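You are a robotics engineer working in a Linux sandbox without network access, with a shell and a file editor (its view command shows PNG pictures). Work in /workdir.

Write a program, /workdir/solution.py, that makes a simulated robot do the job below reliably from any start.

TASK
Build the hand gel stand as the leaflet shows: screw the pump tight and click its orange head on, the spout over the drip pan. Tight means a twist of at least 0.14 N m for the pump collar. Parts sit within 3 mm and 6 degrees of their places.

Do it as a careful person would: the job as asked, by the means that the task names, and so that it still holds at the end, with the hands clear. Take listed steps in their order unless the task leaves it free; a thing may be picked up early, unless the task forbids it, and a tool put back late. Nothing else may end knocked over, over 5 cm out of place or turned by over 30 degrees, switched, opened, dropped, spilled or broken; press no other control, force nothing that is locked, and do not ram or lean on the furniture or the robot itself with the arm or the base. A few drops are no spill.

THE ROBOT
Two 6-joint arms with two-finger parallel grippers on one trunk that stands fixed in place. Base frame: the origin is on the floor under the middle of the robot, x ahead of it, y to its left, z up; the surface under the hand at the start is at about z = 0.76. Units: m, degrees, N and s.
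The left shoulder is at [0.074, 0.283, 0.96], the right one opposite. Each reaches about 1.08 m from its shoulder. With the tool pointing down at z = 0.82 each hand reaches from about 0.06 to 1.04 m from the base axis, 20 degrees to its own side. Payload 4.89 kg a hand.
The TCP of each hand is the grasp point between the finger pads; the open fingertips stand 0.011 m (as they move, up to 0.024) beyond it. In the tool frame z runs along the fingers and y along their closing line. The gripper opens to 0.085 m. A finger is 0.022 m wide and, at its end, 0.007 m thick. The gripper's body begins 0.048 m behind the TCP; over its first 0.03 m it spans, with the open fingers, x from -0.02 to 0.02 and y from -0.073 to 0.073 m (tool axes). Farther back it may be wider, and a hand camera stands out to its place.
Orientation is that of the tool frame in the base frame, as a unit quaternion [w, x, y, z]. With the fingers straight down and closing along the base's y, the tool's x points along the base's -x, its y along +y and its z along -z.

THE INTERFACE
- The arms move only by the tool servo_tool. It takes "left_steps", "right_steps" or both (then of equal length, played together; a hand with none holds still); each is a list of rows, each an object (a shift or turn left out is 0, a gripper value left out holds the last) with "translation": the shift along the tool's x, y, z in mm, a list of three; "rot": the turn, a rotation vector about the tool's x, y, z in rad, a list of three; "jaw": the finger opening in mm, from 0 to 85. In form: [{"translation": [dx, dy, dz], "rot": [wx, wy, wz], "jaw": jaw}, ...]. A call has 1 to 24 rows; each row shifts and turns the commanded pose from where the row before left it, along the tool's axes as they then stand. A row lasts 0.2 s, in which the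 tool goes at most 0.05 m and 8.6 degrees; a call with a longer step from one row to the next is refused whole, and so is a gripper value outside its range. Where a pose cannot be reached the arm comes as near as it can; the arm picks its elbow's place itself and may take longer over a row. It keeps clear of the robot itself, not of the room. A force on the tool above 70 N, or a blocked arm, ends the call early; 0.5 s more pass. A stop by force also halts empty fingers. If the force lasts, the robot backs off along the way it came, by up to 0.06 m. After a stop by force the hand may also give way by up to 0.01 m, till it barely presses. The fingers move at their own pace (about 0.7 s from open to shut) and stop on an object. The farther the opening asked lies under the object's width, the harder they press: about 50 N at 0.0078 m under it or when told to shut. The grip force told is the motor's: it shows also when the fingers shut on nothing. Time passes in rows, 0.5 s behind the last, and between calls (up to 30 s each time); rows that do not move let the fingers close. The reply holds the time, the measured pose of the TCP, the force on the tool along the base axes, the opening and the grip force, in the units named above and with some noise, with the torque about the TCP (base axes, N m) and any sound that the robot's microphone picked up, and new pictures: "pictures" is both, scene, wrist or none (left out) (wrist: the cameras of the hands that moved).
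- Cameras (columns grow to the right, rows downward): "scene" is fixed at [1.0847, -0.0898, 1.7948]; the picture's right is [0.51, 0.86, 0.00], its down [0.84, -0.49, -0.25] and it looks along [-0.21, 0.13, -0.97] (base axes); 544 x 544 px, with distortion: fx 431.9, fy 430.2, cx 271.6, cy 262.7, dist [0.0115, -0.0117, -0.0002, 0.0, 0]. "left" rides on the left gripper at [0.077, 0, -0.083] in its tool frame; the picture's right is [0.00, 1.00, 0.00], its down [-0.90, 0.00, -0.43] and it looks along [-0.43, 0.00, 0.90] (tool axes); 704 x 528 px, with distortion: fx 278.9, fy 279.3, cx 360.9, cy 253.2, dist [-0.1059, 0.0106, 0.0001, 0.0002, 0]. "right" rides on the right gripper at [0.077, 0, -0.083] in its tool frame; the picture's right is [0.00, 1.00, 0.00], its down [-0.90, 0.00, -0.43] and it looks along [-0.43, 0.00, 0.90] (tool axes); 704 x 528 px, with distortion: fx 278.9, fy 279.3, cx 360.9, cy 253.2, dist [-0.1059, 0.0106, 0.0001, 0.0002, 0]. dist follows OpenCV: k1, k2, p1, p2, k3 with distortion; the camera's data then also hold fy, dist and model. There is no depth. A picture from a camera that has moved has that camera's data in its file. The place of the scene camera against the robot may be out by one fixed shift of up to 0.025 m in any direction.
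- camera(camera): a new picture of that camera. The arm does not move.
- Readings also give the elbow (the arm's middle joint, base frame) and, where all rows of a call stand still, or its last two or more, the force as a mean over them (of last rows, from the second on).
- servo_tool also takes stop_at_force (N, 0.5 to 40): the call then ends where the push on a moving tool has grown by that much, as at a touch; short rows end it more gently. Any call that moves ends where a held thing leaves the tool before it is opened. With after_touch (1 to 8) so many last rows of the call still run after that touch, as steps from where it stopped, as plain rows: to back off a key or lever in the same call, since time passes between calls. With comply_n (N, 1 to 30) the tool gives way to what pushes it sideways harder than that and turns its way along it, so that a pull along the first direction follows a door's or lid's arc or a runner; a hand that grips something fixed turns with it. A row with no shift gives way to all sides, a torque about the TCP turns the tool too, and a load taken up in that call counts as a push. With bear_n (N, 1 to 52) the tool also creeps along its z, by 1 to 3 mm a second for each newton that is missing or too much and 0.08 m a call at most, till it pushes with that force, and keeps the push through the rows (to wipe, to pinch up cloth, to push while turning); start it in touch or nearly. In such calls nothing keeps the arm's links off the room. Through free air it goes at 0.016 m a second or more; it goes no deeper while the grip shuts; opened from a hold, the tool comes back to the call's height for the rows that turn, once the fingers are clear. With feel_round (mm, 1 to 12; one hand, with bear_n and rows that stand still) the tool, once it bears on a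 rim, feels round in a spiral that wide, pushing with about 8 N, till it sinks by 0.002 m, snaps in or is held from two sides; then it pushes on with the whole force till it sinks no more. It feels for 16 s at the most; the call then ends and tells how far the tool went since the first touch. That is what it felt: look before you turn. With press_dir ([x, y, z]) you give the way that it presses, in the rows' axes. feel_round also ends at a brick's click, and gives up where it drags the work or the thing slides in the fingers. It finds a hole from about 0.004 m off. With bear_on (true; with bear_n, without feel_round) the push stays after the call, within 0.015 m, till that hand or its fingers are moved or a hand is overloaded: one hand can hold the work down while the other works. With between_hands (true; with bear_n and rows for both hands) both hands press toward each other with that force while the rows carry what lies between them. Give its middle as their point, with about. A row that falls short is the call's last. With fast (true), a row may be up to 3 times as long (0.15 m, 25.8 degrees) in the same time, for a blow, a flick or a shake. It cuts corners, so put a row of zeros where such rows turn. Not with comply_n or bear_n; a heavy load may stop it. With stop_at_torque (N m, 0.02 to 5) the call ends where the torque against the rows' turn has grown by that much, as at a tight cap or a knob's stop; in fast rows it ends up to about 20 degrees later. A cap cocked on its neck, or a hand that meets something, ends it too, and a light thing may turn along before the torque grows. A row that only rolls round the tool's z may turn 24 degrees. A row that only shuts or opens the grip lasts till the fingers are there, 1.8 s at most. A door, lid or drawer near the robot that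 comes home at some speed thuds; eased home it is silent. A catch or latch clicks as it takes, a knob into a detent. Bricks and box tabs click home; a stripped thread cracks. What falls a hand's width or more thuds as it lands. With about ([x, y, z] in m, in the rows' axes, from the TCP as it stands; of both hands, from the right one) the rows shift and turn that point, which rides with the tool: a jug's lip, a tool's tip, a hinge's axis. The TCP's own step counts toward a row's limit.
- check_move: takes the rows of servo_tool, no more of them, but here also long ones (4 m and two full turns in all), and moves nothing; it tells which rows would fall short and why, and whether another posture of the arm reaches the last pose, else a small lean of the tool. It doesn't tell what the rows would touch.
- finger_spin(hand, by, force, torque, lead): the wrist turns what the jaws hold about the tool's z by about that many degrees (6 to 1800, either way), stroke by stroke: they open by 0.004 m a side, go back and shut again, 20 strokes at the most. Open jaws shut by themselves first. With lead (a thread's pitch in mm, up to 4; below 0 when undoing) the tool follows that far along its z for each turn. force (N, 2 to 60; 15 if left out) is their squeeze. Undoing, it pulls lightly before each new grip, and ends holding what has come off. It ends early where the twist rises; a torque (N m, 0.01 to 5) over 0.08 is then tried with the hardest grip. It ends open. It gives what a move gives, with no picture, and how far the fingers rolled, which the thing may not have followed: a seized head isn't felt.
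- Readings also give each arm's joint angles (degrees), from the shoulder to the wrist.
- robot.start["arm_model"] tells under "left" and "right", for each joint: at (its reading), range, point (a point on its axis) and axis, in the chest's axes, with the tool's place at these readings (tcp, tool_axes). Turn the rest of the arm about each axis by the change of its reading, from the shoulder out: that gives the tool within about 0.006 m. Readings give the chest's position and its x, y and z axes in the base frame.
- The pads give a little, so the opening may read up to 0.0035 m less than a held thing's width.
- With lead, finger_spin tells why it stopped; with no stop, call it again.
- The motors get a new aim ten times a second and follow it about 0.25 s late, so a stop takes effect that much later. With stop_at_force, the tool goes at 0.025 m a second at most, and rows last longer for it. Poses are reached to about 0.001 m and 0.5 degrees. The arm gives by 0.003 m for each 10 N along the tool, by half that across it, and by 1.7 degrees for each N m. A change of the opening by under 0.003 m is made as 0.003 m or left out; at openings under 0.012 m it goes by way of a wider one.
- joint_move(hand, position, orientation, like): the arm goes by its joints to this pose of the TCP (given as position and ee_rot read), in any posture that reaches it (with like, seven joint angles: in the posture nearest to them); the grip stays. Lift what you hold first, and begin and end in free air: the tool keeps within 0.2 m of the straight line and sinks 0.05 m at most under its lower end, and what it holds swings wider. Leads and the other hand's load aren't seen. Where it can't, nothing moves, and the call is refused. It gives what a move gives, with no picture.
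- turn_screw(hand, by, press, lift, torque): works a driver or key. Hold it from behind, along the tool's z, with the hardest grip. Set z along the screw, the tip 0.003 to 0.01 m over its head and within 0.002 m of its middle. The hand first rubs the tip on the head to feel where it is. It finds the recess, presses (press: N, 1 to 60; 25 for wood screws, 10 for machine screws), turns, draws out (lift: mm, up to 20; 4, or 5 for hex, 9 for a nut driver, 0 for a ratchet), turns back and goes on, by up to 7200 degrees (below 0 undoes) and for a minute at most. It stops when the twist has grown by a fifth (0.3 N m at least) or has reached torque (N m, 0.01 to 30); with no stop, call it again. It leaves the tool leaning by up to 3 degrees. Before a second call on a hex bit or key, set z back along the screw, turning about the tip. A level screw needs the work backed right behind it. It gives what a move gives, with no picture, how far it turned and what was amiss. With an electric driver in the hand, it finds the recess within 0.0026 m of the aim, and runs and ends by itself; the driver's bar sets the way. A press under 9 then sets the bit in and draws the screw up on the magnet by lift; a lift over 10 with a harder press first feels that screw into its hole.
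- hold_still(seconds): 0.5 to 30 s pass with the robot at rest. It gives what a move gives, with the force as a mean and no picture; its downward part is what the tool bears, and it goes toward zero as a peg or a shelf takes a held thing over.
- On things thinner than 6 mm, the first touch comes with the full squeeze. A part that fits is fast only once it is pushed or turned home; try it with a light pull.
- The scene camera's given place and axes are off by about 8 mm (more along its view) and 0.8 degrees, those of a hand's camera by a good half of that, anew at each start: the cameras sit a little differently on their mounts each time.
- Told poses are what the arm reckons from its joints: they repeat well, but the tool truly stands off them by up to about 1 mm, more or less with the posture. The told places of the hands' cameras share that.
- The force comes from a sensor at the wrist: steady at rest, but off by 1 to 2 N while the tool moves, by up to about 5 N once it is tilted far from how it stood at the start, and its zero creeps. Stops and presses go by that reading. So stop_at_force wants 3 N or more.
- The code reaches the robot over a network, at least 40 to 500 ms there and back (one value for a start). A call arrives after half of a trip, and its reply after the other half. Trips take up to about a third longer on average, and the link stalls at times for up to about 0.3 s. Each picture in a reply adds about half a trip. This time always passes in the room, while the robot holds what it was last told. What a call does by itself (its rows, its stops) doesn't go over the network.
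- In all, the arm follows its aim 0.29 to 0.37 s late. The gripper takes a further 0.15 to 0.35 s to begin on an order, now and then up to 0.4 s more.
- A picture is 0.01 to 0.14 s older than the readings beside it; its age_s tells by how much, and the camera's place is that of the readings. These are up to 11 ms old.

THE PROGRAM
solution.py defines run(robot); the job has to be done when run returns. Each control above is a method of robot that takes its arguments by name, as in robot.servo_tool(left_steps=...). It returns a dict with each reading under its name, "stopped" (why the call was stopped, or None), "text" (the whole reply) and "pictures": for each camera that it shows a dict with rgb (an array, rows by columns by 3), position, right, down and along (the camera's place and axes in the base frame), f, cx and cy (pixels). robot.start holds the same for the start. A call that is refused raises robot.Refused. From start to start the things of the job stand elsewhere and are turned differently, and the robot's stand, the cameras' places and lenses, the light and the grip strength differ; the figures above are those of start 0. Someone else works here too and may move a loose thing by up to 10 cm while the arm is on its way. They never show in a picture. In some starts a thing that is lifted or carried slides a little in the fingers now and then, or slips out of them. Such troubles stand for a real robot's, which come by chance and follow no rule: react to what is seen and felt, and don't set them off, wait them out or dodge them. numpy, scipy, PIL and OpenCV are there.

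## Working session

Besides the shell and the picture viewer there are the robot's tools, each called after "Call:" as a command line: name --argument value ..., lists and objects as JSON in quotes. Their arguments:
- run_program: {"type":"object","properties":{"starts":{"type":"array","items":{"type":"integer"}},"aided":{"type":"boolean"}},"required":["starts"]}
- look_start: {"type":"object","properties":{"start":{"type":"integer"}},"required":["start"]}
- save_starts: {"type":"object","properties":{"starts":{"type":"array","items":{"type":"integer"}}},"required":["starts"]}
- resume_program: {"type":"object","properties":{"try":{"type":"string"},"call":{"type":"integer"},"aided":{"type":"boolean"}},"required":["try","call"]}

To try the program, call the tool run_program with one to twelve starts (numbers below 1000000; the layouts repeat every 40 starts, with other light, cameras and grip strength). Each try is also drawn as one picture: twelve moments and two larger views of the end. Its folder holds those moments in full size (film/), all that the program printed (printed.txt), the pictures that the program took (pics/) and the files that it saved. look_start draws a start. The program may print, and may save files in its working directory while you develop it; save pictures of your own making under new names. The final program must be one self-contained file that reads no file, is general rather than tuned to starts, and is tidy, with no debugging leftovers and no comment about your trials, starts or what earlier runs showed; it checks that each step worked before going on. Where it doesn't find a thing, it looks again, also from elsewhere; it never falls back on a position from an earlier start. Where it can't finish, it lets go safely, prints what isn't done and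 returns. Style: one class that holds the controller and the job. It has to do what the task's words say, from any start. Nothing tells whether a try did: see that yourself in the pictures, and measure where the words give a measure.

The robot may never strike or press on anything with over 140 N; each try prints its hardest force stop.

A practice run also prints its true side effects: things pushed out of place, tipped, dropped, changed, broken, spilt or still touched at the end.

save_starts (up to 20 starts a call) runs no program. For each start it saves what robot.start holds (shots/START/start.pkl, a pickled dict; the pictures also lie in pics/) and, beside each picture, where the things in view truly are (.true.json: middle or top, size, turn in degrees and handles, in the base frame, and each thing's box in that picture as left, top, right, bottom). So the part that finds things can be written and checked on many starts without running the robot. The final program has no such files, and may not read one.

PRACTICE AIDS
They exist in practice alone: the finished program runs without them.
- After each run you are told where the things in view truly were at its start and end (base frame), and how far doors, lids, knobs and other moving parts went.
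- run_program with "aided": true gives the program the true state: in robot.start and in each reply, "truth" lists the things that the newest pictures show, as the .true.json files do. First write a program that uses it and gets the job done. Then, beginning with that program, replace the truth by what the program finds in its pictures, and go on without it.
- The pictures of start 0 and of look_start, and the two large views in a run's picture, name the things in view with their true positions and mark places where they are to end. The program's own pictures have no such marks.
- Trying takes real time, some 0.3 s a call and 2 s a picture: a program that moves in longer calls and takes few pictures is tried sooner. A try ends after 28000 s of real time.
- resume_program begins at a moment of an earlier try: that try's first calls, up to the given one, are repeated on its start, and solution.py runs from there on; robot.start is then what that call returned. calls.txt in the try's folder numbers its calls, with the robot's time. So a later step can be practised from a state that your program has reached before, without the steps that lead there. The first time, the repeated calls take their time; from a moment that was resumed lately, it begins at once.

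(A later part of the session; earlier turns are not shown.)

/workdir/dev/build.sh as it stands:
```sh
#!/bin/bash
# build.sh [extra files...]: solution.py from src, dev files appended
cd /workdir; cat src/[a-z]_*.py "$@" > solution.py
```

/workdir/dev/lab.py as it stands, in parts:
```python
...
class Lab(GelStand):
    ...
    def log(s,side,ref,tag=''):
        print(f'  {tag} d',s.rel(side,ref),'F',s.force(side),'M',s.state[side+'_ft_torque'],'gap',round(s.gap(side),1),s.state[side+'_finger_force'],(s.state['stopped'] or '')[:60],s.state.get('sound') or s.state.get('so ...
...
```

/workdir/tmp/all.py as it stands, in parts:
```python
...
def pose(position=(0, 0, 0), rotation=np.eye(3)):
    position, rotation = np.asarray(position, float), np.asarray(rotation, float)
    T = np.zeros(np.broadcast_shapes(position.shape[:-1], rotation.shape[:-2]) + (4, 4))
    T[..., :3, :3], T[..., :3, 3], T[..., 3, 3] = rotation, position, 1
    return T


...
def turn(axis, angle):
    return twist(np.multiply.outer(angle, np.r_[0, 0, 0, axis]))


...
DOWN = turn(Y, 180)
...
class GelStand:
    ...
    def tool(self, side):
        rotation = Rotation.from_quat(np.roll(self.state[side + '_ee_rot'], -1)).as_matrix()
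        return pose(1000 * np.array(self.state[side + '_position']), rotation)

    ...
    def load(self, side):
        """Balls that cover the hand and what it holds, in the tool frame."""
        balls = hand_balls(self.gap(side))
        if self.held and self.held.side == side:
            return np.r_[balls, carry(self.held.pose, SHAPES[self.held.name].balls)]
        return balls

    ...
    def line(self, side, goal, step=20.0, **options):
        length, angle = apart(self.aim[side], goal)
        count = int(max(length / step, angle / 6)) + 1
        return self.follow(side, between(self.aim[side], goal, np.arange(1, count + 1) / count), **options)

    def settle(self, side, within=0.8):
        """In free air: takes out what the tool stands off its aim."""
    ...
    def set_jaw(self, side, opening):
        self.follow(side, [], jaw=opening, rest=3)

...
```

```bash
cd /workdir && cat dev/x2.py; ls runs/02[0-4]_start16; for r in 019 020 021 022 023 024; do echo "== $r"; cut -c1-190 runs/${r}_start16/printed.txt | head -42; done
```

```text
def run(robot):
    J=Lab(robot); side='left'
    J.line(side,pose((650,200,1150))@DOWN,step=40)
    def test(tag,t,r,n,rest=3):
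        A=J.tool(side); want=np.linalg.matrix_power(twist(np.r_[t,np.degrees(r)]),n)
        J.command('servo_tool',left_steps=[{'translation':list(t),'rot':list(r)}]*n+[{}]*rest)
        print(tag,'want',untwist(want),'got',untwist(inv(A)@J.tool(side)),J.state['stopped'] or '')
    O=(0,0,0)
    test('20x.26',(.26,0,0),O,20); test('20x.04',(0,.04,0),O,20); test('20x.44',(0,0,.44),O,20); test('20x.66',(0,.66,0),O,20);test('20x1.37',(1.37,-1.37,0),O,20)
    test('20x.004',O,(.004,0,0),20); test('20x.0004',O,(0,0,.0014),20); test('20x.014',O,(0,0,.014),20); test('20x-.016',O,(0,0,-.016),20)
    test('big',(10,0,-3),(0.0234,0.0345,0.1234),8); test('big',(-10,0,3),(-0.0234,-0.0345,-0.1234),8)
    for k in range(8): test('r',O,(0,0.002,0),1)
    for k in range(8): test('t',(0,0,0.25),O,1)
    for k in range(8): test('t',(0,0.25,0),O,1)
runs/020_start16:
calls.txt
dbg0.png
film
film.png
pics
printed.txt
solution.py
state_screw0.pkl
state_screwed.pkl

runs/021_start16:
calls.txt
dbg0.png
film
film.png
pics
printed.txt
solution.py
state_screwed.pkl
state_stroke0.pkl
state_stroke1.pkl

runs/022_start16:
calls.txt
dbg0.png
film
film.png
pics
printed.txt
solution.py
state_above_head.pkl
state_set_head.pkl
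state_touch_head.pkl

runs/023_start16:
calls.txt
film
film.png
printed.txt
solution.py

runs/024_start16:
calls.txt
dbg0.png
film
film.png
pics
printed.txt
solution.py
state_above_sign.pkl
state_set_head.pkl
state_set_sign.pkl
== 019
left []
right [(-180, 7), (-170, 7), (-160, 7), (-150, 7), (-140, 7), (-130, 2), (-50, 2), (-40, 7), (-30, 7), (-20, 6), (-10, 6), (0, 7), (10, 7), (40, 7), (50, 2), (130, 2), (140, 7), (150, 7), (1
mid 0.0 tip 22.746217418908508
  at d [-0.28 -0.51  0.01 -0.22  0.1  34.9 ] F [0.09 0.16 0.35] M [-0.01, -0.01, -0.02] gap 43.7 0.1  
MARK screw0 call 395 t 818.3
  grip d [-0.18 -0.51  0.11 -0.22  0.1  34.9 ] F [0.17 0.15 0.39] M [-0.01, -0.01, -0.02] gap 33.6 16.7  
  turn d [ 0.72 -2.51  0.31  0.48  0.1  26.22] F [-0.97  1.05  1.37] M [-0.01, 0.02, 0.01] gap 33.6 17.2  
  turn d [ 0.82 -2.51  0.31  0.48  0.1  26.22] F [-0.8  1.1  1.2] M [-0.01, 0.02, 0.0] gap 33.6 16.8  
  turn d [ 1.12 -2.91  0.31  0.59  0.1  26.22] F [-1.5  1.5  2.6] M [0.07, 0.11, 0.01] gap 33.6 17.1  
  turn d [ 1.42 -4.91  0.51  0.83  0.21 26.22] F [-1.7  2.5  2.5] M [0.07, 0.15, 0.01] gap 33.6 17.1  
  turn d [ 2.02 -5.51  0.31  1.06  0.44 25.64] F [-1.7  2.1  2.7] M [0.11, 0.17, 0.01] gap 33.6 17.2  
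  open d [ 2.12 -6.01 -0.39  0.59  0.1  25.75] F [-0.53  0.6   0.7 ] M [-0.02, -0.03, -0.01] gap 43.7 0.0  
  grip d [ 3.72 -8.11  1.01  0.8  -0.65 95.52] F [ 0.48 -6.05  3.36] M [0.13, -0.06, -0.32] gap 31.7 1.7  
  turn d [ 2.02 -8.11 -0.39  0.91 -0.26 85.8 ] F [-0.75 -6.34  0.68] M [0.03, 0.06, -0.15] gap 31.7 2.3  
  turn d [ 1.82 -6.41 -0.69  1.01  0.23 73.26] F [-2.14 -1.88  0.6 ] M [-0.05, 0.02, 0.01] gap 31.2 0.6  
  turn d [ 0.92 -6.31 -0.79  0.98  0.47 61.02] F [-4.2  -0.67  0.49] M [-0.03, 0.09, 0.05] gap 31.7 2.0  
  turn d [ 0.32 -5.61 -1.09  1.08  0.69 44.14] F [-6.31  0.59  0.54] M [-0.06, 0.2, 0.06] gap 31.9 3.0  
  turn d [ 0.02 -5.51 -0.79  0.94  0.79 25.86] F [-7.63  1.43  0.26] M [-0.08, -0.03, 0.02] gap 33.6 0.1  
  open d [ 2.32 -5.71 -0.19  0.48  0.33 25.75] F [-0.16  0.54  0.31] M [-0.05, 0.0, -0.03] gap 44.4 0.1  
  grip d [ 3.52 -7.81  1.21  0.67 -0.78 95.2 ] F [ 0.67 -6.35  3.51] M [0.17, -0.02, -0.32] gap 31.9 2.0  
  turn d [ 2.22 -8.01 -0.19  0.91  0.24 85.63] F [-0.95 -6.16  1.  ] M [0.02, 0.02, -0.16] gap 31.9 2.3  
  turn d [ 2.02 -6.31 -0.69  1.01 -0.01 72.85] F [-2.07 -1.55  0.51] M [0.0, 0.01, 0.01] gap 31.7 0.9  
  turn d [ 1.02 -5.71 -0.39  0.98 -0.02 60.76] F [-4.11 -0.35  0.39] M [-0.06, 0.11, 0.05] gap 31.9 1.5  
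  turn d [ 0.62 -5.11 -0.69  0.72  0.33 43.67] F [-5.6   0.36  0.52] M [-0.07, 0.08, 0.01] gap 32.9 35.8  
  turn d [-0.18 -5.11 -0.89  1.06  0.56 26.11] F [-9.14  1.08  0.76] M [0.06, 0.16, 0.06] gap 32.9 35.8  
  open d [-0.88 -5.31 -1.19  0.94  0.21 26.11] F [-1.2   0.21  0.  ] M [-0.07, 0.01, -0.02] gap 44.4 0.0  
  grip d [ 3.32 -8.61  0.91  0.8  -0.78 95.2 ] F [ 1.23 -6.4   3.5 ] M [0.22, -0.14, -0.34] gap 31.9 0.4  
  turn d [ 2.62 -8.21 -0.59  0.91 -0.01 85.47] F [-0.92 -5.74  0.98] M [0.0, 0.14, -0.12] gap 31.9 1.9  
  turn d [ 2.02 -5.81 -0.19  1.01  0.23 73.1 ] F [-1.99 -1.46  0.93] M [-0.09, -0.01, 0.04] gap 31.7 0.7  
  turn d [ 1.02 -5.71 -0.19  0.86  0.11 60.76] F [-3.58 -0.23  0.77] M [-0.06, 0.11, 0.03] gap 31.9 1.5  
  turn d [ 1.12 -5.21 -0.39  1.08  0.33 43.63] F [-5.75  0.43  0.88] M [-0.01, 0.12, 0.05] gap 32.9 17.7  
  turn d [ 0.12 -4.91 -0.59  0.94  0.56 25.86] F [-7.57  1.26  0.74] M [0.01, 0.1, 0.04] gap 32.9 18.0  
  open d [-0.78 -5.51 -0.89  0.82  0.21 25.86] F [-0.79 -0.07  0.06] M [0.02, -0.03, -0.02] gap 44.4 0.0  
  grip d [ 3.42 -7.91  1.01  1.19 -0.65 95.28] F [ 1.6  -6.14  2.64] M [0.15, -0.05, -0.31] gap 31.9 0.4  
  turn d [ 2.52 -8.11 -0.39  1.03 -0.26 85.47] F [-0.52 -5.82  0.57] M [0.05, 0.09, -0.12] gap 32.4 1.6  
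  turn d [ 2.02 -6.01 -0.39  1.13  0.11 73.01] F [-1.25 -1.42  0.32] M [-0.06, 0.06, 0.02] gap 31.9 0.4  
  turn d [ 1.32 -5.51 -0.19  0.74  0.23 60.86] F [-4.02 -0.87  0.56] M [-0.03, 0.08, 0.04] gap 31.9 1.6  
  turn d [ 1.02 -5.21 -0.49  0.96  0.45 43.67] F [-4.92  0.33  0.47] M [0.02, 0.06, 0.0] gap 32.9 17.4  
  turn d [ 0.02 -4.91 -0.69  0.83  0.79 25.86] F [-8.41  0.57  0.77] M [0.12, 0.16, 0.05] gap 32.9 17.9  
  open d [-2.18 -4.41 -1.19  0.71  0.67 25.86] F [-0.23 -0.13  0.36] M [0.04, 0.03, -0.03] gap 43.9 0.0  
  grip d [ 3.62 -8.01  0.91  1.06 -0.52 95.2 ] F [ 1.33 -6.2   2.46] M [0.17, -0.07, -0.32] gap 31.7 1.4  
  turn d [ 2.22 -8.01 -0.59  1.16 -0.14 85.63] F [-0.86 -5.88  0.52] M [0.03, 0.01, -0.13] gap 31.7 2.5  
== 020
left []
right [(-180, 7), (-170, 7), (-160, 7), (-150, 7), (-140, 7), (-130, 2), (-50, 2), (-40, 7), (-30, 7), (-20, 6), (-10, 6), (0, 7), (10, 7), (40, 7), (50, 2), (130, 2), (140, 7), (150, 7), (1
mid 180.0 tip 22.746217418908508
  at d [ 0.12 -0.61  0.31 -0.22 -0.02 35.12] F [0.03 0.34 0.31] M [-0.03, -0.02, -0.01] gap 43.7 0.1  
MARK screw0 call 396 t 823.5
  grip d [ 0.12 -0.71  0.41 -0.22 -0.02 35.12] F [0.12 0.31 0.35] M [-0.06, 0.03, -0.01] gap 33.6 17.4  
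  turn d [ 0.02 -0.51  0.31 -0.22 -0.02 25.16] F [-0.12  0.35  0.14] M [0.07, -0.02, 0.0] gap 33.6 16.7  
  turn d [-0.08 -0.31  0.21 -0.1   0.09 12.03] F [0.21 0.65 0.41] M [-0.07, 0.0, 0.01] gap 33.6 16.4  
  turn d [-0.08 -0.11  0.11 -0.1   0.09 -0.02] F [0.15 0.53 0.23] M [-0.05, -0.06, 0.0] gap 33.6 16.7  
  turn d [  0.22  -0.21   0.01   0.01   0.09 -16.7 ] F [-0.3   0.95  0.25] M [-0.05, -0.01, -0.01] gap 33.6 17.1  
  turn d [  0.22  -0.01  -0.09   0.     0.09 -34.93] F [0.05 0.49 0.32] M [0.01, -0.02, -0.01] gap 33.6 17.0  
  open d [  0.12  -0.01  -0.09   0.     0.09 -34.93] F [0.02 0.19 0.33] M [-0.02, -0.02, -0.03] gap 43.7 0.1  
  grip d [ 0.62 -0.51  0.21  0.02  0.21 34.9 ] F [-0.01  0.31  0.42] M [-0.09, 0.0, -0.02] gap 33.6 17.2  
  turn d [ 0.52 -0.41  0.21  0.02  0.21 25.16] F [-0.19  0.4   0.26] M [-0.04, 0.01, -0.01] gap 33.6 17.4  
  turn d [ 0.52 -0.31  0.11  0.13  0.21 12.03] F [-0.09  0.26  0.32] M [0.05, -0.04, -0.02] gap 33.6 17.1  
  turn d [ 0.42 -0.21  0.01  0.13  0.21  0.09] F [-0.29  0.5   0.24] M [-0.1, -0.04, -0.02] gap 33.6 17.4  
  turn d [  0.02  -0.31  -0.39   0.24   0.09 -16.7 ] F [0.13 0.74 0.04] M [-0.04, -0.01, -0.02] gap 33.6 17.2  
  turn d [  0.12   0.19   0.11   0.12   0.21 -34.71] F [-0.15  0.75  0.1 ] M [0.0, -0.01, -0.01] gap 33.6 16.6  
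  open d [  0.12   0.19   0.11   0.12   0.21 -35.18] F [-0.13  0.69 -0.05] M [-0.1, 0.05, -0.03] gap 43.7 0.0  
  grip d [ 0.12  0.29  0.41  0.02  0.21 35.01] F [ 0.1  -0.06  0.14] M [0.01, -0.01, -0.03] gap 33.1 17.9  
  turn d [ 0.62 -0.51  0.31  0.13  0.21 25.16] F [-0.53  0.65  0.01] M [0.08, 0.0, 0.0] gap 33.1 17.5  
  turn d [ 0.12 -0.31  0.31  0.24  0.09 12.15] F [0.11 0.62 0.16] M [0.02, 0.01, -0.03] gap 33.1 17.3  
  turn d [ 0.12 -0.11  0.21  0.24  0.09  0.32] F [0.14 0.46 0.05] M [0.0, 0.08, -0.02] gap 33.1 18.0  
  turn d [  0.32  -0.21   0.11   0.24  -0.02 -17.04] F [-0.04  0.8   0.14] M [-0.05, 0.04, -0.02] gap 33.1 17.8  
  turn d [  0.22  -0.01   0.01   0.     0.09 -35.07] F [0.36 0.83 0.26] M [-0.05, -0.08, -0.03] gap 33.1 17.5  
  open d [  0.22   0.09   0.01   0.     0.09 -35.07] F [-0.05  0.31  0.23] M [-0.1, -0.03, -0.03] gap 44.4 0.0  
  grip d [ 0.02  0.19  0.21  0.02  0.1  35.12] F [0.06 0.35 0.06] M [-0.03, 0.02, -0.03] gap 33.1 17.6  
  turn d [ 0.22  0.09  0.11  0.02  0.1  24.92] F [ 0.25  0.67 -0.1 ] M [-0.08, 0.02, -0.01] gap 33.1 17.5  
  turn d [ 0.32  0.19  0.01  0.13 -0.02 11.8 ] F [0.38 0.55 0.17] M [-0.1, 0.05, -0.02] gap 33.1 16.9  
  turn d [ 0.22  0.09 -0.09  0.13 -0.02 -0.25] F [0.46 0.39 0.03] M [0.02, 0.05, -0.01] gap 33.1 16.9  
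  turn d [  0.02  -0.21  -0.19   0.24  -0.02 -16.93] F [0.48 0.75 0.14] M [-0.01, -0.04, -0.01] gap 33.1 17.5  
  turn d [  0.02  -0.51  -0.09   0.24  -0.14 -35.07] F [0.89 0.9  0.11] M [0.03, -0.07, 0.0] gap 33.1 17.5  
  open d [  0.02  -0.41  -0.09  -0.23   0.21 -35.07] F [ 0.46  0.23 -0.06] M [0.02, 0.03, -0.03] gap 44.9 0.1  
  grip d [-0.08 -0.31 -0.09 -0.33 -0.02 34.75] F [0.03 0.39 0.02] M [-0.02, 0.01, -0.03] gap 33.6 16.8  
  turn d [ 0.12 -0.21 -0.09 -0.22 -0.13 24.8 ] F [ 0.22  0.2  -0.13] M [0.0, -0.05, -0.01] gap 33.6 17.3  
  turn d [ 0.12 -0.11 -0.19 -0.33 -0.02 12.03] F [ 0.25  0.1  -0.07] M [-0.03, 0.03, 0.0] gap 33.6 16.9  
  turn d [ 0.12 -0.01  0.51 -0.22 -0.02 -0.13] F [0.23 0.15 0.07] M [0.09, -0.01, -0.02] gap 33.6 16.6  
  turn d [  0.22   0.09   0.21  -0.11  -0.02 -16.7 ] F [-0.15  0.24 -0.03] M [-0.02, -0.02, -0.02] gap 33.6 16.8  
  turn d [  0.02  -0.21  -0.19   0.     0.09 -35.07] F [0.45 0.52 0.11] M [0.03, -0.03, 0.0] gap 33.6 16.7  
  open d [ -0.08  -0.11  -0.19   0.    -0.02 -35.07] F [ 0.18  0.14 -0.02] M [-0.04, 0.0, -0.02] gap 43.7 0.0  
  grip d [-0.18 -0.01 -0.09  0.02  0.1  34.9 ] F [0.22 0.08 0.2 ] M [0.0, 0.06, -0.03] gap 33.1 17.0  
  turn d [-0.08  0.09 -0.19  0.02 -0.02 25.16] F [0.21 0.29 0.31] M [0.02, 0.04, -0.03] gap 33.1 17.4  
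== 021
  at d [ 0.16  0.01  0.17  0.13  0.1  34.65] F [-0.14  0.28  0.55] M [-0.01, -0.04, -0.01] gap 43.9 0.0  
MARK stroke0 call 482 t 994.7
  grip d [ 0.16  0.01  0.17  0.13  0.1  34.65] F [-0.19  0.25  0.56] M [-0.09, -0.04, -0.01] gap 33.1 16.7  
  turn d [  0.26  -0.09   0.27   0.     0.21 -35.43] F [0.35 0.66 0.31] M [0.0, 0.0, 0.0] gap 33.1 16.6  
  open d [  0.26  -0.09   0.27   0.     0.21 -35.43] F [0.13 0.31 0.1 ] M [-0.09, 0.05, -0.02] gap 43.7 0.0  
MARK stroke1 call 487 t 1008.1
  grip d [ 0.16  0.01  0.47  0.02  0.21 34.79] F [0.21 0.49 0.53] M [-0.03, 0.05, -0.03] gap 33.1 17.3  
  turn d [  0.06   0.01  -0.03   0.24  -0.14 -34.82] F [-0.07  1.04  0.55] M [0.01, 0.03, -0.03] gap 33.1 17.1 stopped in row 20 (right hand): the torque grew by the amoun 
clock: 1017.3
left_position: [0.4014, 0.5603, 1.1992]
left_ee_rot: [-0.003, 0.0, 1.0, 0.0]
left_wrist_force: [0.6, -0.9, 0.9]
left_mean force: [0.68, -0.56, 0.79]
left_ft_torque: [0.1, 0.1, 0.01]
left_finger_gap: 0.0456
left_finger_force: 0.0
left_joint angles: [-43.5, -19.0, 0.0, 97.2, 77.9, 90.2, -43.4]
left_elbow: [-0.0359, 0.3199, 1.3619]
right_position: [0.7034, -0.0202, 0.9168]
right_ee_rot: [0.001, 0.3, 0.954, 0.002]
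right_wrist_force: [0.2, 0.2, 0.7]
right_mean force: [-0.07, 1.04, 0.55]
right_ft_torque: [0.01, 0.03, -0.03]
right_finger_gap: 0.0331
right_finger_force: 17.1
right_joint angles: [21.6, 40.1, 0.0, 68.8, 109.1, 89.9, 56.5]
right_elbow: [0.3121, -0.3129, 1.285]
right joints allow a turn about the tool's z of: [110.0, -230.0]
chest position: [0.0001, 0.0001, 0.9601]
chest axes: [[1.0, 0.0, 0.0], [0.0, 1.0, -0.0001], [0.0, 0.0001, 1.0]]
stopped in row 20 (right hand): the torque grew by the amount asked; the commanded pose is now the measured one
  still d [  0.06   0.11  -0.03   0.24  -0.14 -34.71] F [0.33 0.27 0.51] M [-0.05, 0.05, -0.03] gap 33.1 17.5  
  more d [  0.06   0.31  -0.13   0.35  -0.03 -36.27] F [0.36 1.09 0.21] M [0.08, 0.01, 0.03] gap 33.1 17.4  
  more d [  0.16   0.51  -0.13   0.47  -0.03 -37.72] F [0.3  0.79 0.32] M [0.09, 0.0, 0.05] gap 33.1 17.1  
  more d [  0.26   0.91  -0.13   0.35   0.09 -39.06] F [0.79 1.5  0.3 ] M [0.16, -0.05, 0.06] gap 33.1 16.8  
  more d [ -0.24   0.41  -0.03   0.7   -0.03 -40.4 ] F [1.49 1.78 0.5 ] M [0.1, -0.08, 0.07] gap 33.1 17.5  
  more d [  0.16   0.91  -0.03   0.47   0.09 -41.74] F [0.73 1.99 0.37] M [0.12, -0.14, 0.08] gap 33.1 17.7  
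  more d [  0.36   0.51  -0.03   0.47  -0.03 -43.34] F [0.45 2.03 0.46] M [0.17, 0.05, 0.09] gap 33.1 17.5  
  more d [  0.06   0.51  -0.03   0.47  -0.14 -45.08] F [1.27 1.97 0.55] M [0.12, -0.1, 0.1] gap 33.1 17.2  
  more d [ -0.04   0.41  -0.03   0.59  -0.14 -46.17] F [2.16 2.4  0.39] M [0.16, -0.24, 0.14] gap 33.1 17.3  
  more d [  0.26   1.01   0.07   0.59  -0.03 -47.45] F [1.22 2.31 0.57] M [0.2, -0.14, 0.14] gap 33.1 16.9  
  more d [  0.16   0.81   0.07   0.59  -0.14 -49.3 ] F [1.9  2.5  0.62] M [0.22, -0.24, 0.15] gap 33.1 17.2  
== 022
locate head 0.75 428 [ 0.5 -0.7 -0.5] tilt 0.23 z 759.33
leg head right True 28.4 [ -0.     0.    29.25 180.     0.     0.  ]
  at d [ 0.16  0.25 -0.47 -0.05 -0.26 -0.21] F [0.26 0.53 0.61] M [-0.11, 0.01, -0.02] gap 44.4 0.1  
  lifted d [-0.04  0.05 -0.17 -0.05 -0.26 -0.21] F [-0.04  0.26  0.17] M [-0.03, 0.01, -0.04] gap 28.8 18.2  
  hand 0.58 202 vs nominal [ 0.41 -0.09 -0.37  0.29 -1.12  0.84] vs last [ 0.22  0.14  0.1   0.36 -1.37  1.05]
True
  mate pump 0.81 418 moved [ 0.06  0.13 -0.01  0.1  -0.03  0.  ] vs seat [-0.02 -1.56 -0.08  0.1  -0.03  0.  ]
  again 0.72 200 vs nominal [ 0.36 -0.27 -0.44 -0.35 -1.06  0.07] vs last [-0.06 -0.17 -0.08 -0.62  0.05 -0.78]
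  above d [-0.39 -0.03  3.83 -0.   -0.08  0.03] F [-0.27  0.61  0.55] M [-0.1, -0.05, 0.0] gap 28.8 17.1  
MARK above_head call 538 t 1105.6
  touch d [-0.18  0.19  9.73 -0.   -0.08  0.03] F [-0.3  0.3  0.6] M [-0.04, -0.06, -0.01] gap 28.8 17.2 stopped in row 13 (right hand): the force on the tool change 
MARK touch_head call 539 t 1108.8
  touch 0.69 200 vs nominal [ 0.35 -0.47 -0.45 -0.64 -1.08  0.15] vs last [-0.   -0.2  -0.01 -0.29 -0.02  0.08]
  push d [-0.18  0.19  9.73 -0.   -0.2   0.03] F [0.07 0.48 2.87] M [-0.07, -0.07, -0.01] gap 28.8 18.0  
[] []
  push d [-0.08  0.19  9.73 -0.   -0.2   0.03] F [-0.06  0.36  5.23] M [-0.07, -0.05, -0.01] gap 28.8 17.9  
[] []
  push d [-0.08  0.29  9.43 -0.   -0.2   0.03] F [-0.22  0.29  6.74] M [-0.05, 0.0, -0.02] gap 28.8 17.9  
[] []
  push d [-0.08  0.29  9.43 -0.   -0.2   0.03] F [-0.31  0.23  7.09] M [-0.11, 0.0, -0.01] gap 28.8 17.7  
[] []
  push d [-0.18  0.29  9.03 -0.   -0.2   0.03] F [-0.47  0.14  8.31] M [-0.07, -0.06, -0.01] gap 28.8 17.2  
[] []
  push d [-0.28  0.59  7.63  0.11 -0.31  0.03] F [-0.31 -0.1   9.3 ] M [-0.03, 0.03, -0.01] gap 28.8 17.6  
[] []
  push d [-0.18  0.59  7.63  0.11 -0.31  0.03] F [-0.4  -0.2  11.01] M [-0.06, 0.03, -0.02] gap 28.8 17.5  
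[] []
  push d [-0.18  0.69  7.23  0.11 -0.31  0.03] F [-0.52 -0.3  12.3 ] M [-0.04, 0.01, 0.0] gap 28.8 18.2  
[] []
  push d [-0.08  0.69  7.13  0.11 -0.31  0.03] F [-0.64 -0.32 13.06] M [-0.01, 0.01, -0.01] gap 28.8 18.0  
[] []
  push d [ 0.32  0.59  7.33  0.11 -0.31  0.03] F [-0.86 -0.47 14.84] M [-0.06, -0.02, -0.01] gap 28.8 17.6  
[] []
  push d [ 0.02  0.29  6.93  0.23 -0.54  0.03] F [ 0.16  0.69 15.64] M [-0.08, 0.0, -0.02] gap 28.8 17.5  
[] []
  push d [ 0.22  0.59  6.53  0.23 -0.43  0.03] F [-0.93 -0.11 18.04] M [-0.1, 0.03, -0.01] gap 28.8 18.0  
[] []
  push d [ 0.02  0.39  6.13  0.23 -0.54  0.03] F [-0.43  0.49 19.14] M [-0.08, 0.01, -0.01] gap 28.8 17.4  
[] []
  push d [ 0.32  0.69  6.13  0.23 -0.54  0.03] F [-1.35 -0.19 20.11] M [-0.09, -0.04, -0.01] gap 28.8 17.6  
[] []
  push d [ 0.32  0.39  5.93  0.23 -0.65  0.03] F [-0.7   0.44 21.52] M [-0.08, 0.04, -0.02] gap 28.8 18.1  
== 023
  hard d [-0.18  0.19  9.73  0.11 -0.08  0.03] F [-0.02  0.5   0.62] M [-0.06, -0.04, -0.02] gap 28.8 35.5  
  push d [-0.08  0.19  9.63  0.11 -0.2   0.03] F [0.02 0.42 3.15] M [-0.09, -0.04, -0.01] gap 28.8 35.8  
  push d [-0.08  0.29  9.43  0.11 -0.2   0.03] F [-0.3   0.27  6.64] M [-0.06, -0.05, -0.02] gap 28.8 35.5  
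  push d [ 0.12  0.29  9.03  0.11 -0.2   0.03] F [-0.49  0.14  8.11] M [-0.08, 0.02, -0.02] gap 28.8 35.8  
  push d [ 0.12  0.39  8.03  0.11 -0.2   0.03] F [-0.31  0.05  9.11] M [-0.09, -0.04, -0.01] gap 28.8 35.9  
  push d [ 0.12  0.49  7.93  0.11 -0.31  0.03] F [-0.47 -0.04 11.01] M [-0.05, 0.03, -0.01] gap 28.8 35.6  
  push d [ 0.02  0.29  7.33  0.11 -0.31  0.03] F [-0.75 -0.24 13.94] M [-0.06, 0.03, -0.01] gap 28.8 35.9  
  push d [ 0.12  0.39  6.83 -0.   -0.43  0.03] F [-1.04 -0.3  15.89] M [-0.08, -0.05, -0.01] gap 28.8 35.8  
  push d [ 0.02  0.19  6.83  0.11 -0.54  0.03] F [-0.2   0.79 18.03] M [-0.11, -0.03, -0.01] gap 28.8 35.9  
  push d [ 0.22  0.49  6.43  0.11 -0.43  0.03] F [-1.34 -0.19 19.97] M [-0.1, 0.0, -0.01] gap 28.8 35.9  
  push d [ 0.22  0.29  5.83  0.23 -0.65  0.03] F [-0.79  0.42 21.99] M [-0.06, 0.05, -0.02] gap 28.8 35.8  
  push d [ 0.22  0.39  5.13  0.23 -0.65  0.03] F [-0.86  0.6  22.7 ] M [-0.03, -0.06, -0.02] gap 28.8 35.7  
  push d [ 0.32  0.39  5.13  0.23 -0.65  0.03] F [-1.32  0.46 25.7 ] M [-0.08, -0.02, -0.02] gap 28.8 35.8  
  push d [ 0.52  0.29  1.83  0.23 -0.65  0.03] F [-1.41  0.42 25.07] M [-0.05, 0.0, -0.01] gap 28.8 35.4  
{'heard': 'snap'} force: 35.4
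right_joint angles: [21.8, 39.4, 0.0, 64.8, 103.6, 90.0, 21.8]
right_elbow: [0.3079, -0.3129, 1.288]
right joints allow a turn about the tool's z of: [150.0, -190.0]
chest position: [-0.0004, -0.0, 0.9601]
chest axes: [[1.0, 0.0, 0.0006], [0.0, 1.0, 0.0], [-0.0006, 0.0, 1.0]]
heard: snap
  push d [ 0.62  0.29  1.43  0.23 -0.65  0.03] F [-1.3   0.5  23.74] M [-0.06, 0.03, -0.01] gap 28.8 35.4  
  push d [ 0.72  0.39  1.43  0.23 -0.77  0.03] F [-1.77  0.29 27.41] M [-0.09, 0.04, -0.01] gap 28.8 35.3  
Traceback (most recent call last):
  File "solution.py", line 987, in run
    J.line(side,pose(-1.5*Z)@J.aim[side]); J.log(side,at(0),'push')
    ~~~~~~^^^^^^^^^^^^^^^^^^^^^^^^^^^^^^^
  File "solution.py", line 626, in line
    return self.follow(side, between(self.aim[side], goal, np.arange(1, count + 1) / count), **options)
           ~~~~~~~~~~~^^^^^^^^^^^^^^^^^^^^^^^^^^^^^^^^^^^^^^^^^^^^^^^^^^^^^^^^^^^^^^^^^^^^^^^^^^^^^^^^^
  File "solution.py", line 615, in follow
    raise RuntimeError(f'the {side} arm fell short of a pose')
RuntimeError: the right arm fell short of a pose
== 024
  push d [-0.08  0.19  9.53  0.11 -0.2   0.03] F [-0.29  0.31  6.05] M [-0.02, 0.01, -0.01] gap 28.8 17.7  
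  push d [ 0.12  0.19  8.63 -0.   -0.31  0.03] F [-0.7   0.18  9.33] M [-0.11, -0.02, -0.01] gap 28.8 17.7  
  push d [ 0.12  0.49  7.43 -0.   -0.31  0.03] F [-1.3  -0.12 12.08] M [-0.11, -0.02, -0.01] gap 28.8 17.6  
  relax d [ 0.12  0.49  7.53  0.11 -0.08  0.03] F [-0.33  0.47  1.05] M [-0.06, -0.04, -0.01] gap 28.8 18.0  
  touch d [-0.46  0.26  1.32  0.12 -0.06  0.01] F [0.3 0.8 1.3] M [-0.11, 0.03, -0.02] gap 0.0 27.1 stopped in row 8 (right hand): the force on the tool changed 
  push d [-0.36  0.46  1.12  0.01 -0.29  0.01] F [-0.65  0.2   7.86] M [-0.04, 0.01, -0.02] gap 0.0 27.0  
  push d [-0.16  0.86  0.82  0.12 -0.4   0.01] F [-1.51 -0.14 14.69] M [-0.12, 0.05, -0.01] gap 0.0 26.4  
  push d [ 0.14  0.86  0.12  0.12 -0.52  0.01] F [-1.72 -0.26 19.87] M [-0.11, 0.11, -0.02] gap 0.0 26.9  
  push d [-0.26  0.36 -3.48  0.24 -0.63  0.01] F [-1.47  0.28 21.91] M [-0.09, 0.04, -0.02] gap 0.0 26.8  
HEARD snap
  push d [-0.06  0.56 -4.68  0.24 -0.63  0.01] F [-1.86  0.19 25.92] M [-0.02, 0.06, -0.02] gap 0.0 26.9  
  push d [ 0.14  0.66 -4.88  0.35 -0.75  0.01] F [-2.71 -0.28 33.66] M [-0.09, 0.07, -0.03] gap 0.0 26.7  
  push d [ 0.44  0.86 -4.98  0.35 -0.86  0.01] F [-3.66 -0.83 41.01] M [-0.13, 0.08, -0.03] gap 0.0 27.1  
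  push d [ 1.04  0.96 -5.08  0.35 -0.97  0.01] F [-4.4  -1.23 46.94] M [-0.16, 0.1, -0.02] gap 0.0 26.8  
  push d [ 0.94  0.66 -5.28  0.58 -1.2   0.01] F [-3.49 -0.23 54.17] M [-0.11, 0.23, -0.02] gap 0.0 26.8  
locate head 0.81 423 [ 0.  -0.4 -1.4] tilt 0.36 z 920.41
  CHECK head [-1.44 -2.02 -0.34  0.29  0.22 -0.33]
MARK set_head call 564 t 1156.2
locate sign 0.84 1066 [-0.  -0.4 -0.5] tilt 0.34 z 771.02
leg sign right True 5.0 [   0.      0.     76.95  127.28 -127.28    0.  ]
  at d [-0.39  0.32  0.26  0.43 -0.28  0.02] F [-0.05  0.62  0.5 ] M [-0.14, -0.02, -0.01] gap 20.9 0.0  
  lifted d [-0.99  0.42 -0.04  0.41 -0.16  0.02] F [-0.22  0.61 -0.4 ] M [-0.11, -0.03, -0.04] gap 4.8 34.3  
  hand 0.68 353 vs nominal [-0.45 -0.1   0.35 -0.18 -0.51  0.03] vs last [-0.17  0.32  0.09 -0.5  -0.9   0.01]
True
  mate post 0.77 180 moved [-0.45  0.66 -0.   -0.02  0.29 -0.17] vs seat [-1.73  0.55 -0.22  0.18  0.33  0.11]
  again 0.74 345 vs nominal [-0.37  0.23  0.49  0.04 -0.62  0.25] vs last [ 0.08  0.33  0.14  0.22 -0.12  0.21]
  above d [-0.66  0.06  3.86  0.17 -0.06  0.06] F [-0.39  0.46 -0.03] M [-0.08, -0.1, -0.01] gap 4.8 34.1  
MARK above_sign call 586 t 1192.8
  enter d [-0.38  0.13 13.56  0.17 -0.06  0.06] F [-0.34  0.51 -0.07] M [-0.05, -0.09, -0.01] gap 4.8 34.1  
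  home d [-0.98 -0.27  1.06  0.33 -0.06  0.06] F [0.  0.5 1.3] M [-0.03, -0.01, -0.02] gap 4.8 34.1 stopped in row 17 (right hand): the force on the tool change 
None
  push d [-1.08 -0.17  0.96  0.33 -0.06  0.14] F [-0.23  0.41  4.13] M [-0.06, -0.02, -0.02] gap 4.8 34.1  
None
  push d [-1.08 -0.17  0.96  0.33 -0.06  0.14] F [-0.32  0.32  7.75] M [-0.07, -0.01, -0.02] gap 4.8 34.6  
None
  push d [-0.78 -0.37  0.96  0.33 -0.06  0.14] F [-0.28  0.36 11.33] M [-0.14, 0.13, -0.02] gap 4.8 33.8  
None
  push d [-0.98 -0.27  0.96  0.33 -0.22  0.14] F [-0.36  0.22 14.96] M [-0.07, 0.13, -0.02] gap 4.8 34.3  
None
  relax d [-1.48 -0.67  1.06  0.33 -0.06  0.14] F [0.01 0.63 0.99] M [-0.02, -0.04, -0.03] gap 4.8 34.4  
locate sign 0.76 1128 [-0.5  0.  -0.3] tilt 0.82 z 944.27
  CHECK sign [-0.9   0.36  1.54  0.09  0.84  0.46]
```

```bash
cd /workdir && cat > dev/x3.py <<'E'
def run(robot):
    J=Lab(robot); side='right'
    J.set_jaw(side,20)
    for spot,rot in (((600,-330),DOWN),((760,-330),turn(Y,-25)@DOWN)):
      for policy in 'AB':
        top=pose((*spot,760+10.5+24+8))@rot
        J.line(side,pose(60*Z)@top,step=40); J.aim[side]=J.tool(side); J.line(side,top,step=5); J.settle(side)
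        for k in range(6):
            J.log(side,top,policy+' hover')
            st=J.line(side,pose(-16*Z)@top,step=0.7,stop_at_force=4)
            J.log(side,top,'   touch')
            if policy=='B': J.aim[side]=J.tool(side)
            J.line(side,top,step=3)
      J.line(side,pose(80*Z)@top)
    print(J.state['text'])
E
python - <<'E'
import pickle,numpy as np
F=pickle.load(open('/workdir/lay/start16/found.pkl','rb'))
for n,T in F.items(): print(n,T[:3,3].round())
E
```

```text
board [709. -20. 760.]
foot [759. -21. 770.]
leaflet [ 953. -162.  760.]
post [804. 130. 771.]
cradle [641. 118. 771.]
sign [ 844. -285.  771.]
bottle [ 713. -152.  771.]
grid [773. 229. 771.]
ring [ 577. -310.  771.]
pan [563. 221. 771.]
pump [ 890. -114.  777.]
sleeve [794. 337. 760.]
head [ 525. -169.  760.]
```

```bash
cd /workdir && sed -i 's/((600,-330),DOWN),((760,-330)/((720,-290),DOWN),((730,-290)/' dev/x3.py && dev/build.sh dev/draw.py dev/lab.py dev/x3.py
```

```text
(no output)
```

Call:
run_program --starts '[16]' --aided true

```text
start 16: the program ran to its end; ended at 152 s after 60 calls; force stops 0; side effects: none; picture: runs/033_start16/film.png
truly, at the start (base frame, m): drip pan middle [0.563, 0.221, 0.781], turned -76.0 degrees; drip grid middle [0.774, 0.229, 0.785], turned -19.0 degrees; square post middle [0.805, 0.13, 0.866], turned -90.0 degrees; bottle cradle middle [0.674, 0.129, 0.786], turned 108.0 degrees; spacer sleeve middle [0.795, 0.337, 0.788], turned 3.0 degrees; empty refill bottle middle [0.714, -0.152, 0.826], turned 134.0 degrees; neck ring middle [0.597, -0.284, 0.781], turned 145.0 degrees; hand gel sign middle [0.844, -0.285, 0.816], turned 18.0 degrees; pump collar middle [0.889, -0.133, 0.777], turned -96.0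 degrees; pump head middle [0.507, -0.171, 0.769], turned -83.0 degrees; wet wipe pack middle [0.602, 0.509, 0.836], turned -7.0 degrees; gel stand foot middle [0.693, -0.02, 0.783], turned -90.0 degrees; green parts board middle [0.71, -0.02, 0.808], turned -90.0 degrees; wet wipe pack middle [0.708, 0.462, 0.785], turned -4.0 degrees; wet wipe pack middle [0.692, 0.565, 0.876], turned -87.0 degrees; wet wipe pack middle [0.434, 0.488, 0.785], turned -40.0 degrees
truly, at the end (base frame, m): drip pan middle [0.563, 0.221, 0.781], turned -76.0 degrees; drip grid middle [0.774, 0.229, 0.785], turned -19.0 degrees; square post middle [0.805, 0.13, 0.866], turned -90.0 degrees; bottle cradle middle [0.674, 0.129, 0.786], turned 108.0 degrees; spacer sleeve middle [0.795, 0.337, 0.788], turned 3.0 degrees; empty refill bottle middle [0.714, -0.152, 0.826], turned 134.0 degrees; neck ring middle [0.597, -0.284, 0.781], turned 145.0 degrees; hand gel sign middle [0.844, -0.285, 0.816], turned 18.0 degrees; pump collar middle [0.889, -0.133, 0.777], turned -96.0 degrees; pump head middle [0.507, -0.171, 0.769], turned -83.0 degrees; kitchen scale middle [0.74, -0.5, 0.769], turned -90.0 degrees; green parts board middle [0.71, -0.02, 0.808], turned -90.0 degrees; gel stand foot middle [0.693, -0.02, 0.783], turned -90.0 degrees; wet wipe pack middle [0.602, 0.509, 0.836], turned -7.0 degrees; gel stand leaflet middle [1.047, -0.162, 0.893], turned -90.0 degrees; wet wipe pack middle [0.708, 0.462, 0.785], turned -4.0 degrees
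truly, parts that move: kitchen scale tare button slides from 0 (shut) to 2 (open) mm: -0 at the start, -0 to -0 on the way, -0 at the end
ange 
  B hover d [ 0.2  -0.3  -0.5   0.25 -0.18 -0.06] F [0.24 1.17 0.17] M [-0.14, 0.03, -0.08] gap 19.9 0.1  
     touch d [ 0.2  -0.1  -4.9   0.25 -0.18 -0.06] F [0.4 1.3 1. ] M [-0.17, 0.08, -0.08] gap 19.9 0.1 stopped in row 10 (right hand): the force on the tool change 
  B hover d [ 0.4   0.    0.   -0.11  0.04 -0.02] F [0.37 1.26 0.06] M [-0.18, 0.07, -0.11] gap 19.9 0.0  
     touch d [ 0.3   0.1  -4.8  -0.11  0.04 -0.02] F [0.4 1.2 0.4] M [-0.14, 0.02, -0.09] gap 19.7 0.1 stopped in row 12 (right hand): the force on the tool change 
  B hover d [ 0.2   0.1   0.4  -0.11  0.04 -0.02] F [ 0.4   1.34 -0.26] M [-0.17, 0.0, -0.12] gap 19.9 0.0  
     touch d [-0.1   0.   -5.   -0.11  0.04 -0.02] F [0.8 1.6 0.7] M [-0.19, 0.07, -0.13] gap 19.7 0.0 stopped in row 11 (right hand): the force on the tool change 
  B hover d [ 0.    0.3   0.4   0.26 -0.18  0.41] F [ 0.37  1.19 -0.11] M [-0.19, 0.06, -0.12] gap 19.9 0.1  
     touch d [-0.3   0.2  -5.    0.26 -0.18  0.41] F [0.5 1.8 0.4] M [-0.21, 0.06, -0.13] gap 19.9 0.0 stopped in row 11 (right hand): the force on the tool change 
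  B hover d [ 0.7  -0.4   0.4  -0.11  0.18 -0.02] F [-0.05  1.16 -0.1 ] M [-0.23, 0.0, -0.14] gap 19.9 0.1  
     touch d [ 0.3  -0.3  -4.9  -0.11  0.18 -0.02] F [0.4 1.1 0.6] M [-0.14, 0.08, -0.08] gap 19.9 0.0 stopped in row 10 (right hand): the force on the tool change 
  B hover d [ 0.6  -0.2   0.3  -0.11  0.18 -0.02] F [ 0.37  1.23 -0.08] M [-0.15, 0.06, -0.11] gap 19.9 0.1  
     touch d [ 0.3   0.1  -4.9  -0.11  0.18 -0.02] F [0.  1.  1.6] M [-0.13, 0.06, -0.07] gap 19.9 0.2 stopped in row 10 (right hand): the force on the tool change 
clock: 152.3
left_position: [0.5575, 0.269, 1.0612]
left_ee_rot: [0.0, 0.0, 1.0, 0.0]
left_wrist_force: [-0.1, -1.0, 0.4]
left_mean force: [0.02, -0.66, 0.46]
left_ft_torque: [0.14, -0.01, 0.01]
left_finger_gap: 0.0852
left_finger_force: 0.1
left_joint angles: [1.9, 2.5, 0.0, 99.4, 102.0, 90.0, 2.0]
left_elbow: [0.0789, 0.4119, 1.385]
right_position: [0.7298, -0.2901, 0.8824]
right_ee_rot: [0.218, 0.001, 0.976, 0.002]
right_wrist_force: [0.2, 1.2, 0.0]
right_mean force: [0.17, 1.11, -0.11]
right_ft_torque: [-0.16, 0.03, -0.1]
right_finger_gap: 0.0199
right_finger_force: 0.1
right_joint angles: [-0.5, 27.8, 0.0, 107.3, 160.2, 89.5, -0.3]
right_elbow: [0.2578, -0.4151, 1.3358]
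right joints allow a turn about the tool's z of: [170.0, -170.0]
chest position: [0.0001, -0.0, 0.9601]
chest axes: [[1.0, 0.0, 0.0], [0.0, 1.0, 0.0], [0.0, 0.0, 1.0]]
```

```bash
cd /workdir && cut -c1-120 runs/033_start16/printed.txt | head -50
```

```text
  A hover d [-0.3  0.   0.5  0.   0.   0. ] F [ 0.16 -0.04  0.05] M [0.02, 0.02, 0.01] gap 19.9 0.0  
     touch d [-0.6  0.1 -7.5  0.   0.   0. ] F [ 0.1 -0.1  1.1] M [0.0, 0.01, 0.01] gap 19.9 0.1 stopped in row 16 (righ
  A hover d [-0.4   0.   -0.3   0.   -0.11  0.  ] F [ 0.22 -0.17 -0.3 ] M [0.07, 0.04, -0.01] gap 19.9 0.1  
     touch d [-0.7  0.1 -7.3  0.   0.   0. ] F [0.2 0.1 0.7] M [0.0, 0.01, 0.01] gap 19.9 0.1 stopped in row 15 (right h
  A hover d [-0.8  -0.1  -0.3   0.   -0.11  0.  ] F [-0.13  0.15 -0.25] M [0.0, -0.01, -0.01] gap 19.9 0.0  
     touch d [-1.1  0.  -7.4  0.   0.   0. ] F [-0.1  0.   0.6] M [-0.02, -0.04, 0.0] gap 19.9 0.0 stopped in row 15 (ri
  A hover d [-1.    0.3  -0.2   0.   -0.11  0.  ] F [ 0.06 -0.1  -0.28] M [0.05, 0.02, -0.01] gap 19.9 0.1  
     touch d [-0.7 -0.7 -7.4  0.   0.   0. ] F [0.2 0.2 0.3] M [-0.02, 0.01, 0.01] gap 19.9 0.0 stopped in row 15 (right
  A hover d [-0.5  -0.4  -0.4   0.   -0.11  0.  ] F [ 0.12  0.21 -0.01] M [-0.01, 0.01, -0.01] gap 19.9 0.1  
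     touch d [-1.  -0.4 -7.5  0.   0.   0. ] F [0.  0.2 0. ] M [-0.03, -0.03, 0.01] gap 19.9 0.0 stopped in row 15 (righ
  A hover d [-0.6   0.   -0.3   0.   -0.11  0.  ] F [ 0.19  0.   -0.22] M [0.04, 0.02, -0.02] gap 19.9 0.0  
     touch d [-1.   0.  -7.3  0.   0.   0. ] F [ 0.1 -0.1  0.6] M [0.01, 0.0, 0.0] gap 19.9 0.1 stopped in row 15 (right
  B hover d [0.   0.   0.2  0.   0.11 0.  ] F [ 0.47 -0.28  0.27] M [0.06, 0.05, 0.0] gap 19.9 0.2  
     touch d [ 0.    0.   -7.4   0.    0.11  0.  ] F [0.2 0.1 0.7] M [-0.01, 0.04, 0.01] gap 19.9 0.0 stopped in row 15 
  B hover d [ 0.    0.1  -0.2   0.    0.11  0.  ] F [-0.3   0.03 -0.19] M [0.0, -0.11, -0.02] gap 19.9 0.1  
     touch d [-0.2   0.2  -7.3   0.    0.11  0.  ] F [-0.2  0.1  0.5] M [-0.01, -0.03, 0.02] gap 19.9 0.0 stopped in row
  B hover d [ 0.1   0.1  -0.4   0.    0.11  0.  ] F [-0.22  0.27 -0.13] M [0.0, -0.07, -0.01] gap 19.9 0.2  
     touch d [ 0.    0.1  -7.3   0.    0.11  0.  ] F [ 0.2 -0.4  0. ] M [0.06, 0.0, 0.02] gap 19.9 0.1 stopped in row 15
  B hover d [ 0.    0.2  -0.2   0.    0.11  0.  ] F [-0.05  0.22 -0.16] M [0.0, 0.0, -0.01] gap 19.9 0.1  
     touch d [-0.1   0.3  -7.5   0.    0.11  0.  ] F [0.  0.1 0.3] M [-0.01, -0.02, 0.01] gap 19.9 0.1 stopped in row 14
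  B hover d [ 0.3  -0.5  -0.1   0.   -0.46  0.  ] F [ 0.15  0.24 -0.16] M [-0.06, 0.0, -0.01] gap 19.9 0.1  
     touch d [-0.1  -0.4  -7.1   0.   -0.46  0.  ] F [0.1 0.  0.9] M [-0.01, -0.02, 0.01] gap 19.9 0.0 stopped in row 15
  B hover d [ 0.4  -0.5  -0.7   0.    0.11  0.  ] F [ 0.01  0.33 -0.11] M [-0.08, 0.02, -0.02] gap 19.9 0.0  
     touch d [ 0.4  -0.2  -7.3   0.    0.11  0.  ] F [-0.3  0.3  0.8] M [-0.04, -0.03, 0.01] gap 19.9 0.0 stopped in row
  A hover d [ 0.   -0.1   0.5  -0.11  0.04 -0.02] F [0.26 1.04 0.1 ] M [-0.16, 0.03, -0.08] gap 19.9 0.1  
     touch d [-0.1  -0.2  -5.   -0.11  0.04 -0.02] F [0.1 1.7 0.7] M [-0.22, 0.05, -0.12] gap 19.9 0.0 stopped in row 11
  A hover d [-0.1  -0.2   0.   -0.11  0.04 -0.02] F [0.14 1.08 0.15] M [-0.11, 0.0, -0.07] gap 19.9 0.0  
     touch d [-0.4  -0.2  -4.9  -0.11  0.04 -0.02] F [-0.1  1.3  1.2] M [-0.19, 0.02, -0.11] gap 19.7 0.2 stopped in row
  A hover d [-0.5  -0.3   0.4  -0.11  0.04 -0.02] F [0.6  1.01 0.01] M [-0.12, 0.09, -0.09] gap 19.9 0.0  
     touch d [-0.7  -0.4  -4.9  -0.11  0.04 -0.02] F [0.4 0.9 0.6] M [-0.1, 0.08, -0.08] gap 19.9 0.0 stopped in row 10 
  A hover d [-0.5   0.    0.1  -0.11  0.04 -0.02] F [ 0.37  1.46 -0.08] M [-0.2, 0.1, -0.12] gap 19.9 0.1  
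     touch d [-0.7   0.   -4.9  -0.11  0.04 -0.02] F [0.6 1.4 0.5] M [-0.14, 0.08, -0.08] gap 19.9 0.3 stopped in row 11
  A hover d [-0.2   0.1  -0.3  -0.11  0.04 -0.02] F [0.28 1.44 0.02] M [-0.19, -0.04, -0.12] gap 19.9 0.1  
     touch d [-0.5  -0.1  -5.   -0.11  0.04 -0.02] F [0.6 1.1 0.7] M [-0.14, 0.06, -0.08] gap 19.7 0.1 stopped in row 11
  A hover d [-0.4  -0.2   0.1  -0.11  0.04 -0.02] F [ 0.2   1.36 -0.05] M [-0.16, 0.04, -0.11] gap 19.9 0.0  
     touch d [-0.4  -0.1  -4.8  -0.11  0.04 -0.02] F [0.7 1.1 1. ] M [-0.12, 0.08, -0.09] gap 19.9 0.1 stopped in row 12
  B hover d [ 0.2  -0.3  -0.5   0.25 -0.18 -0.06] F [0.24 1.17 0.17] M [-0.14, 0.03, -0.08] gap 19.9 0.1  
     touch d [ 0.2  -0.1  -4.9   0.25 -0.18 -0.06] F [0.4 1.3 1. ] M [-0.17, 0.08, -0.08] gap 19.9 0.1 stopped in row 10
  B hover d [ 0.4   0.    0.   -0.11  0.04 -0.02] F [0.37 1.26 0.06] M [-0.18, 0.07, -0.11] gap 19.9 0.0  
     touch d [ 0.3   0.1  -4.8  -0.11  0.04 -0.02] F [0.4 1.2 0.4] M [-0.14, 0.02, -0.09] gap 19.7 0.1 stopped in row 12
  B hover d [ 0.2   0.1   0.4  -0.11  0.04 -0.02] F [ 0.4   1.34 -0.26] M [-0.17, 0.0, -0.12] gap 19.9 0.0  
     touch d [-0.1   0.   -5.   -0.11  0.04 -0.02] F [0.8 1.6 0.7] M [-0.19, 0.07, -0.13] gap 19.7 0.0 stopped in row 11
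  B hover d [ 0.    0.3   0.4   0.26 -0.18  0.41] F [ 0.37  1.19 -0.11] M [-0.19, 0.06, -0.12] gap 19.9 0.1  
     touch d [-0.3   0.2  -5.    0.26 -0.18  0.41] F [0.5 1.8 0.4] M [-0.21, 0.06, -0.13] gap 19.9 0.0 stopped in row 11
  B hover d [ 0.7  -0.4   0.4  -0.11  0.18 -0.02] F [-0.05  1.16 -0.1 ] M [-0.23, 0.0, -0.14] gap 19.9 0.1  
     touch d [ 0.3  -0.3  -4.9  -0.11  0.18 -0.02] F [0.4 1.1 0.6] M [-0.14, 0.08, -0.08] gap 19.9 0.0 stopped in row 10
  B hover d [ 0.6  -0.2   0.3  -0.11  0.18 -0.02] F [ 0.37  1.23 -0.08] M [-0.15, 0.06, -0.11] gap 19.9 0.1  
     touch d [ 0.3   0.1  -4.9  -0.11  0.18 -0.02] F [0.  1.  1.6] M [-0.13, 0.06, -0.07] gap 19.9 0.2 stopped in row 10
clock: 152.3
left_position: [0.5575, 0.269, 1.0612]
```

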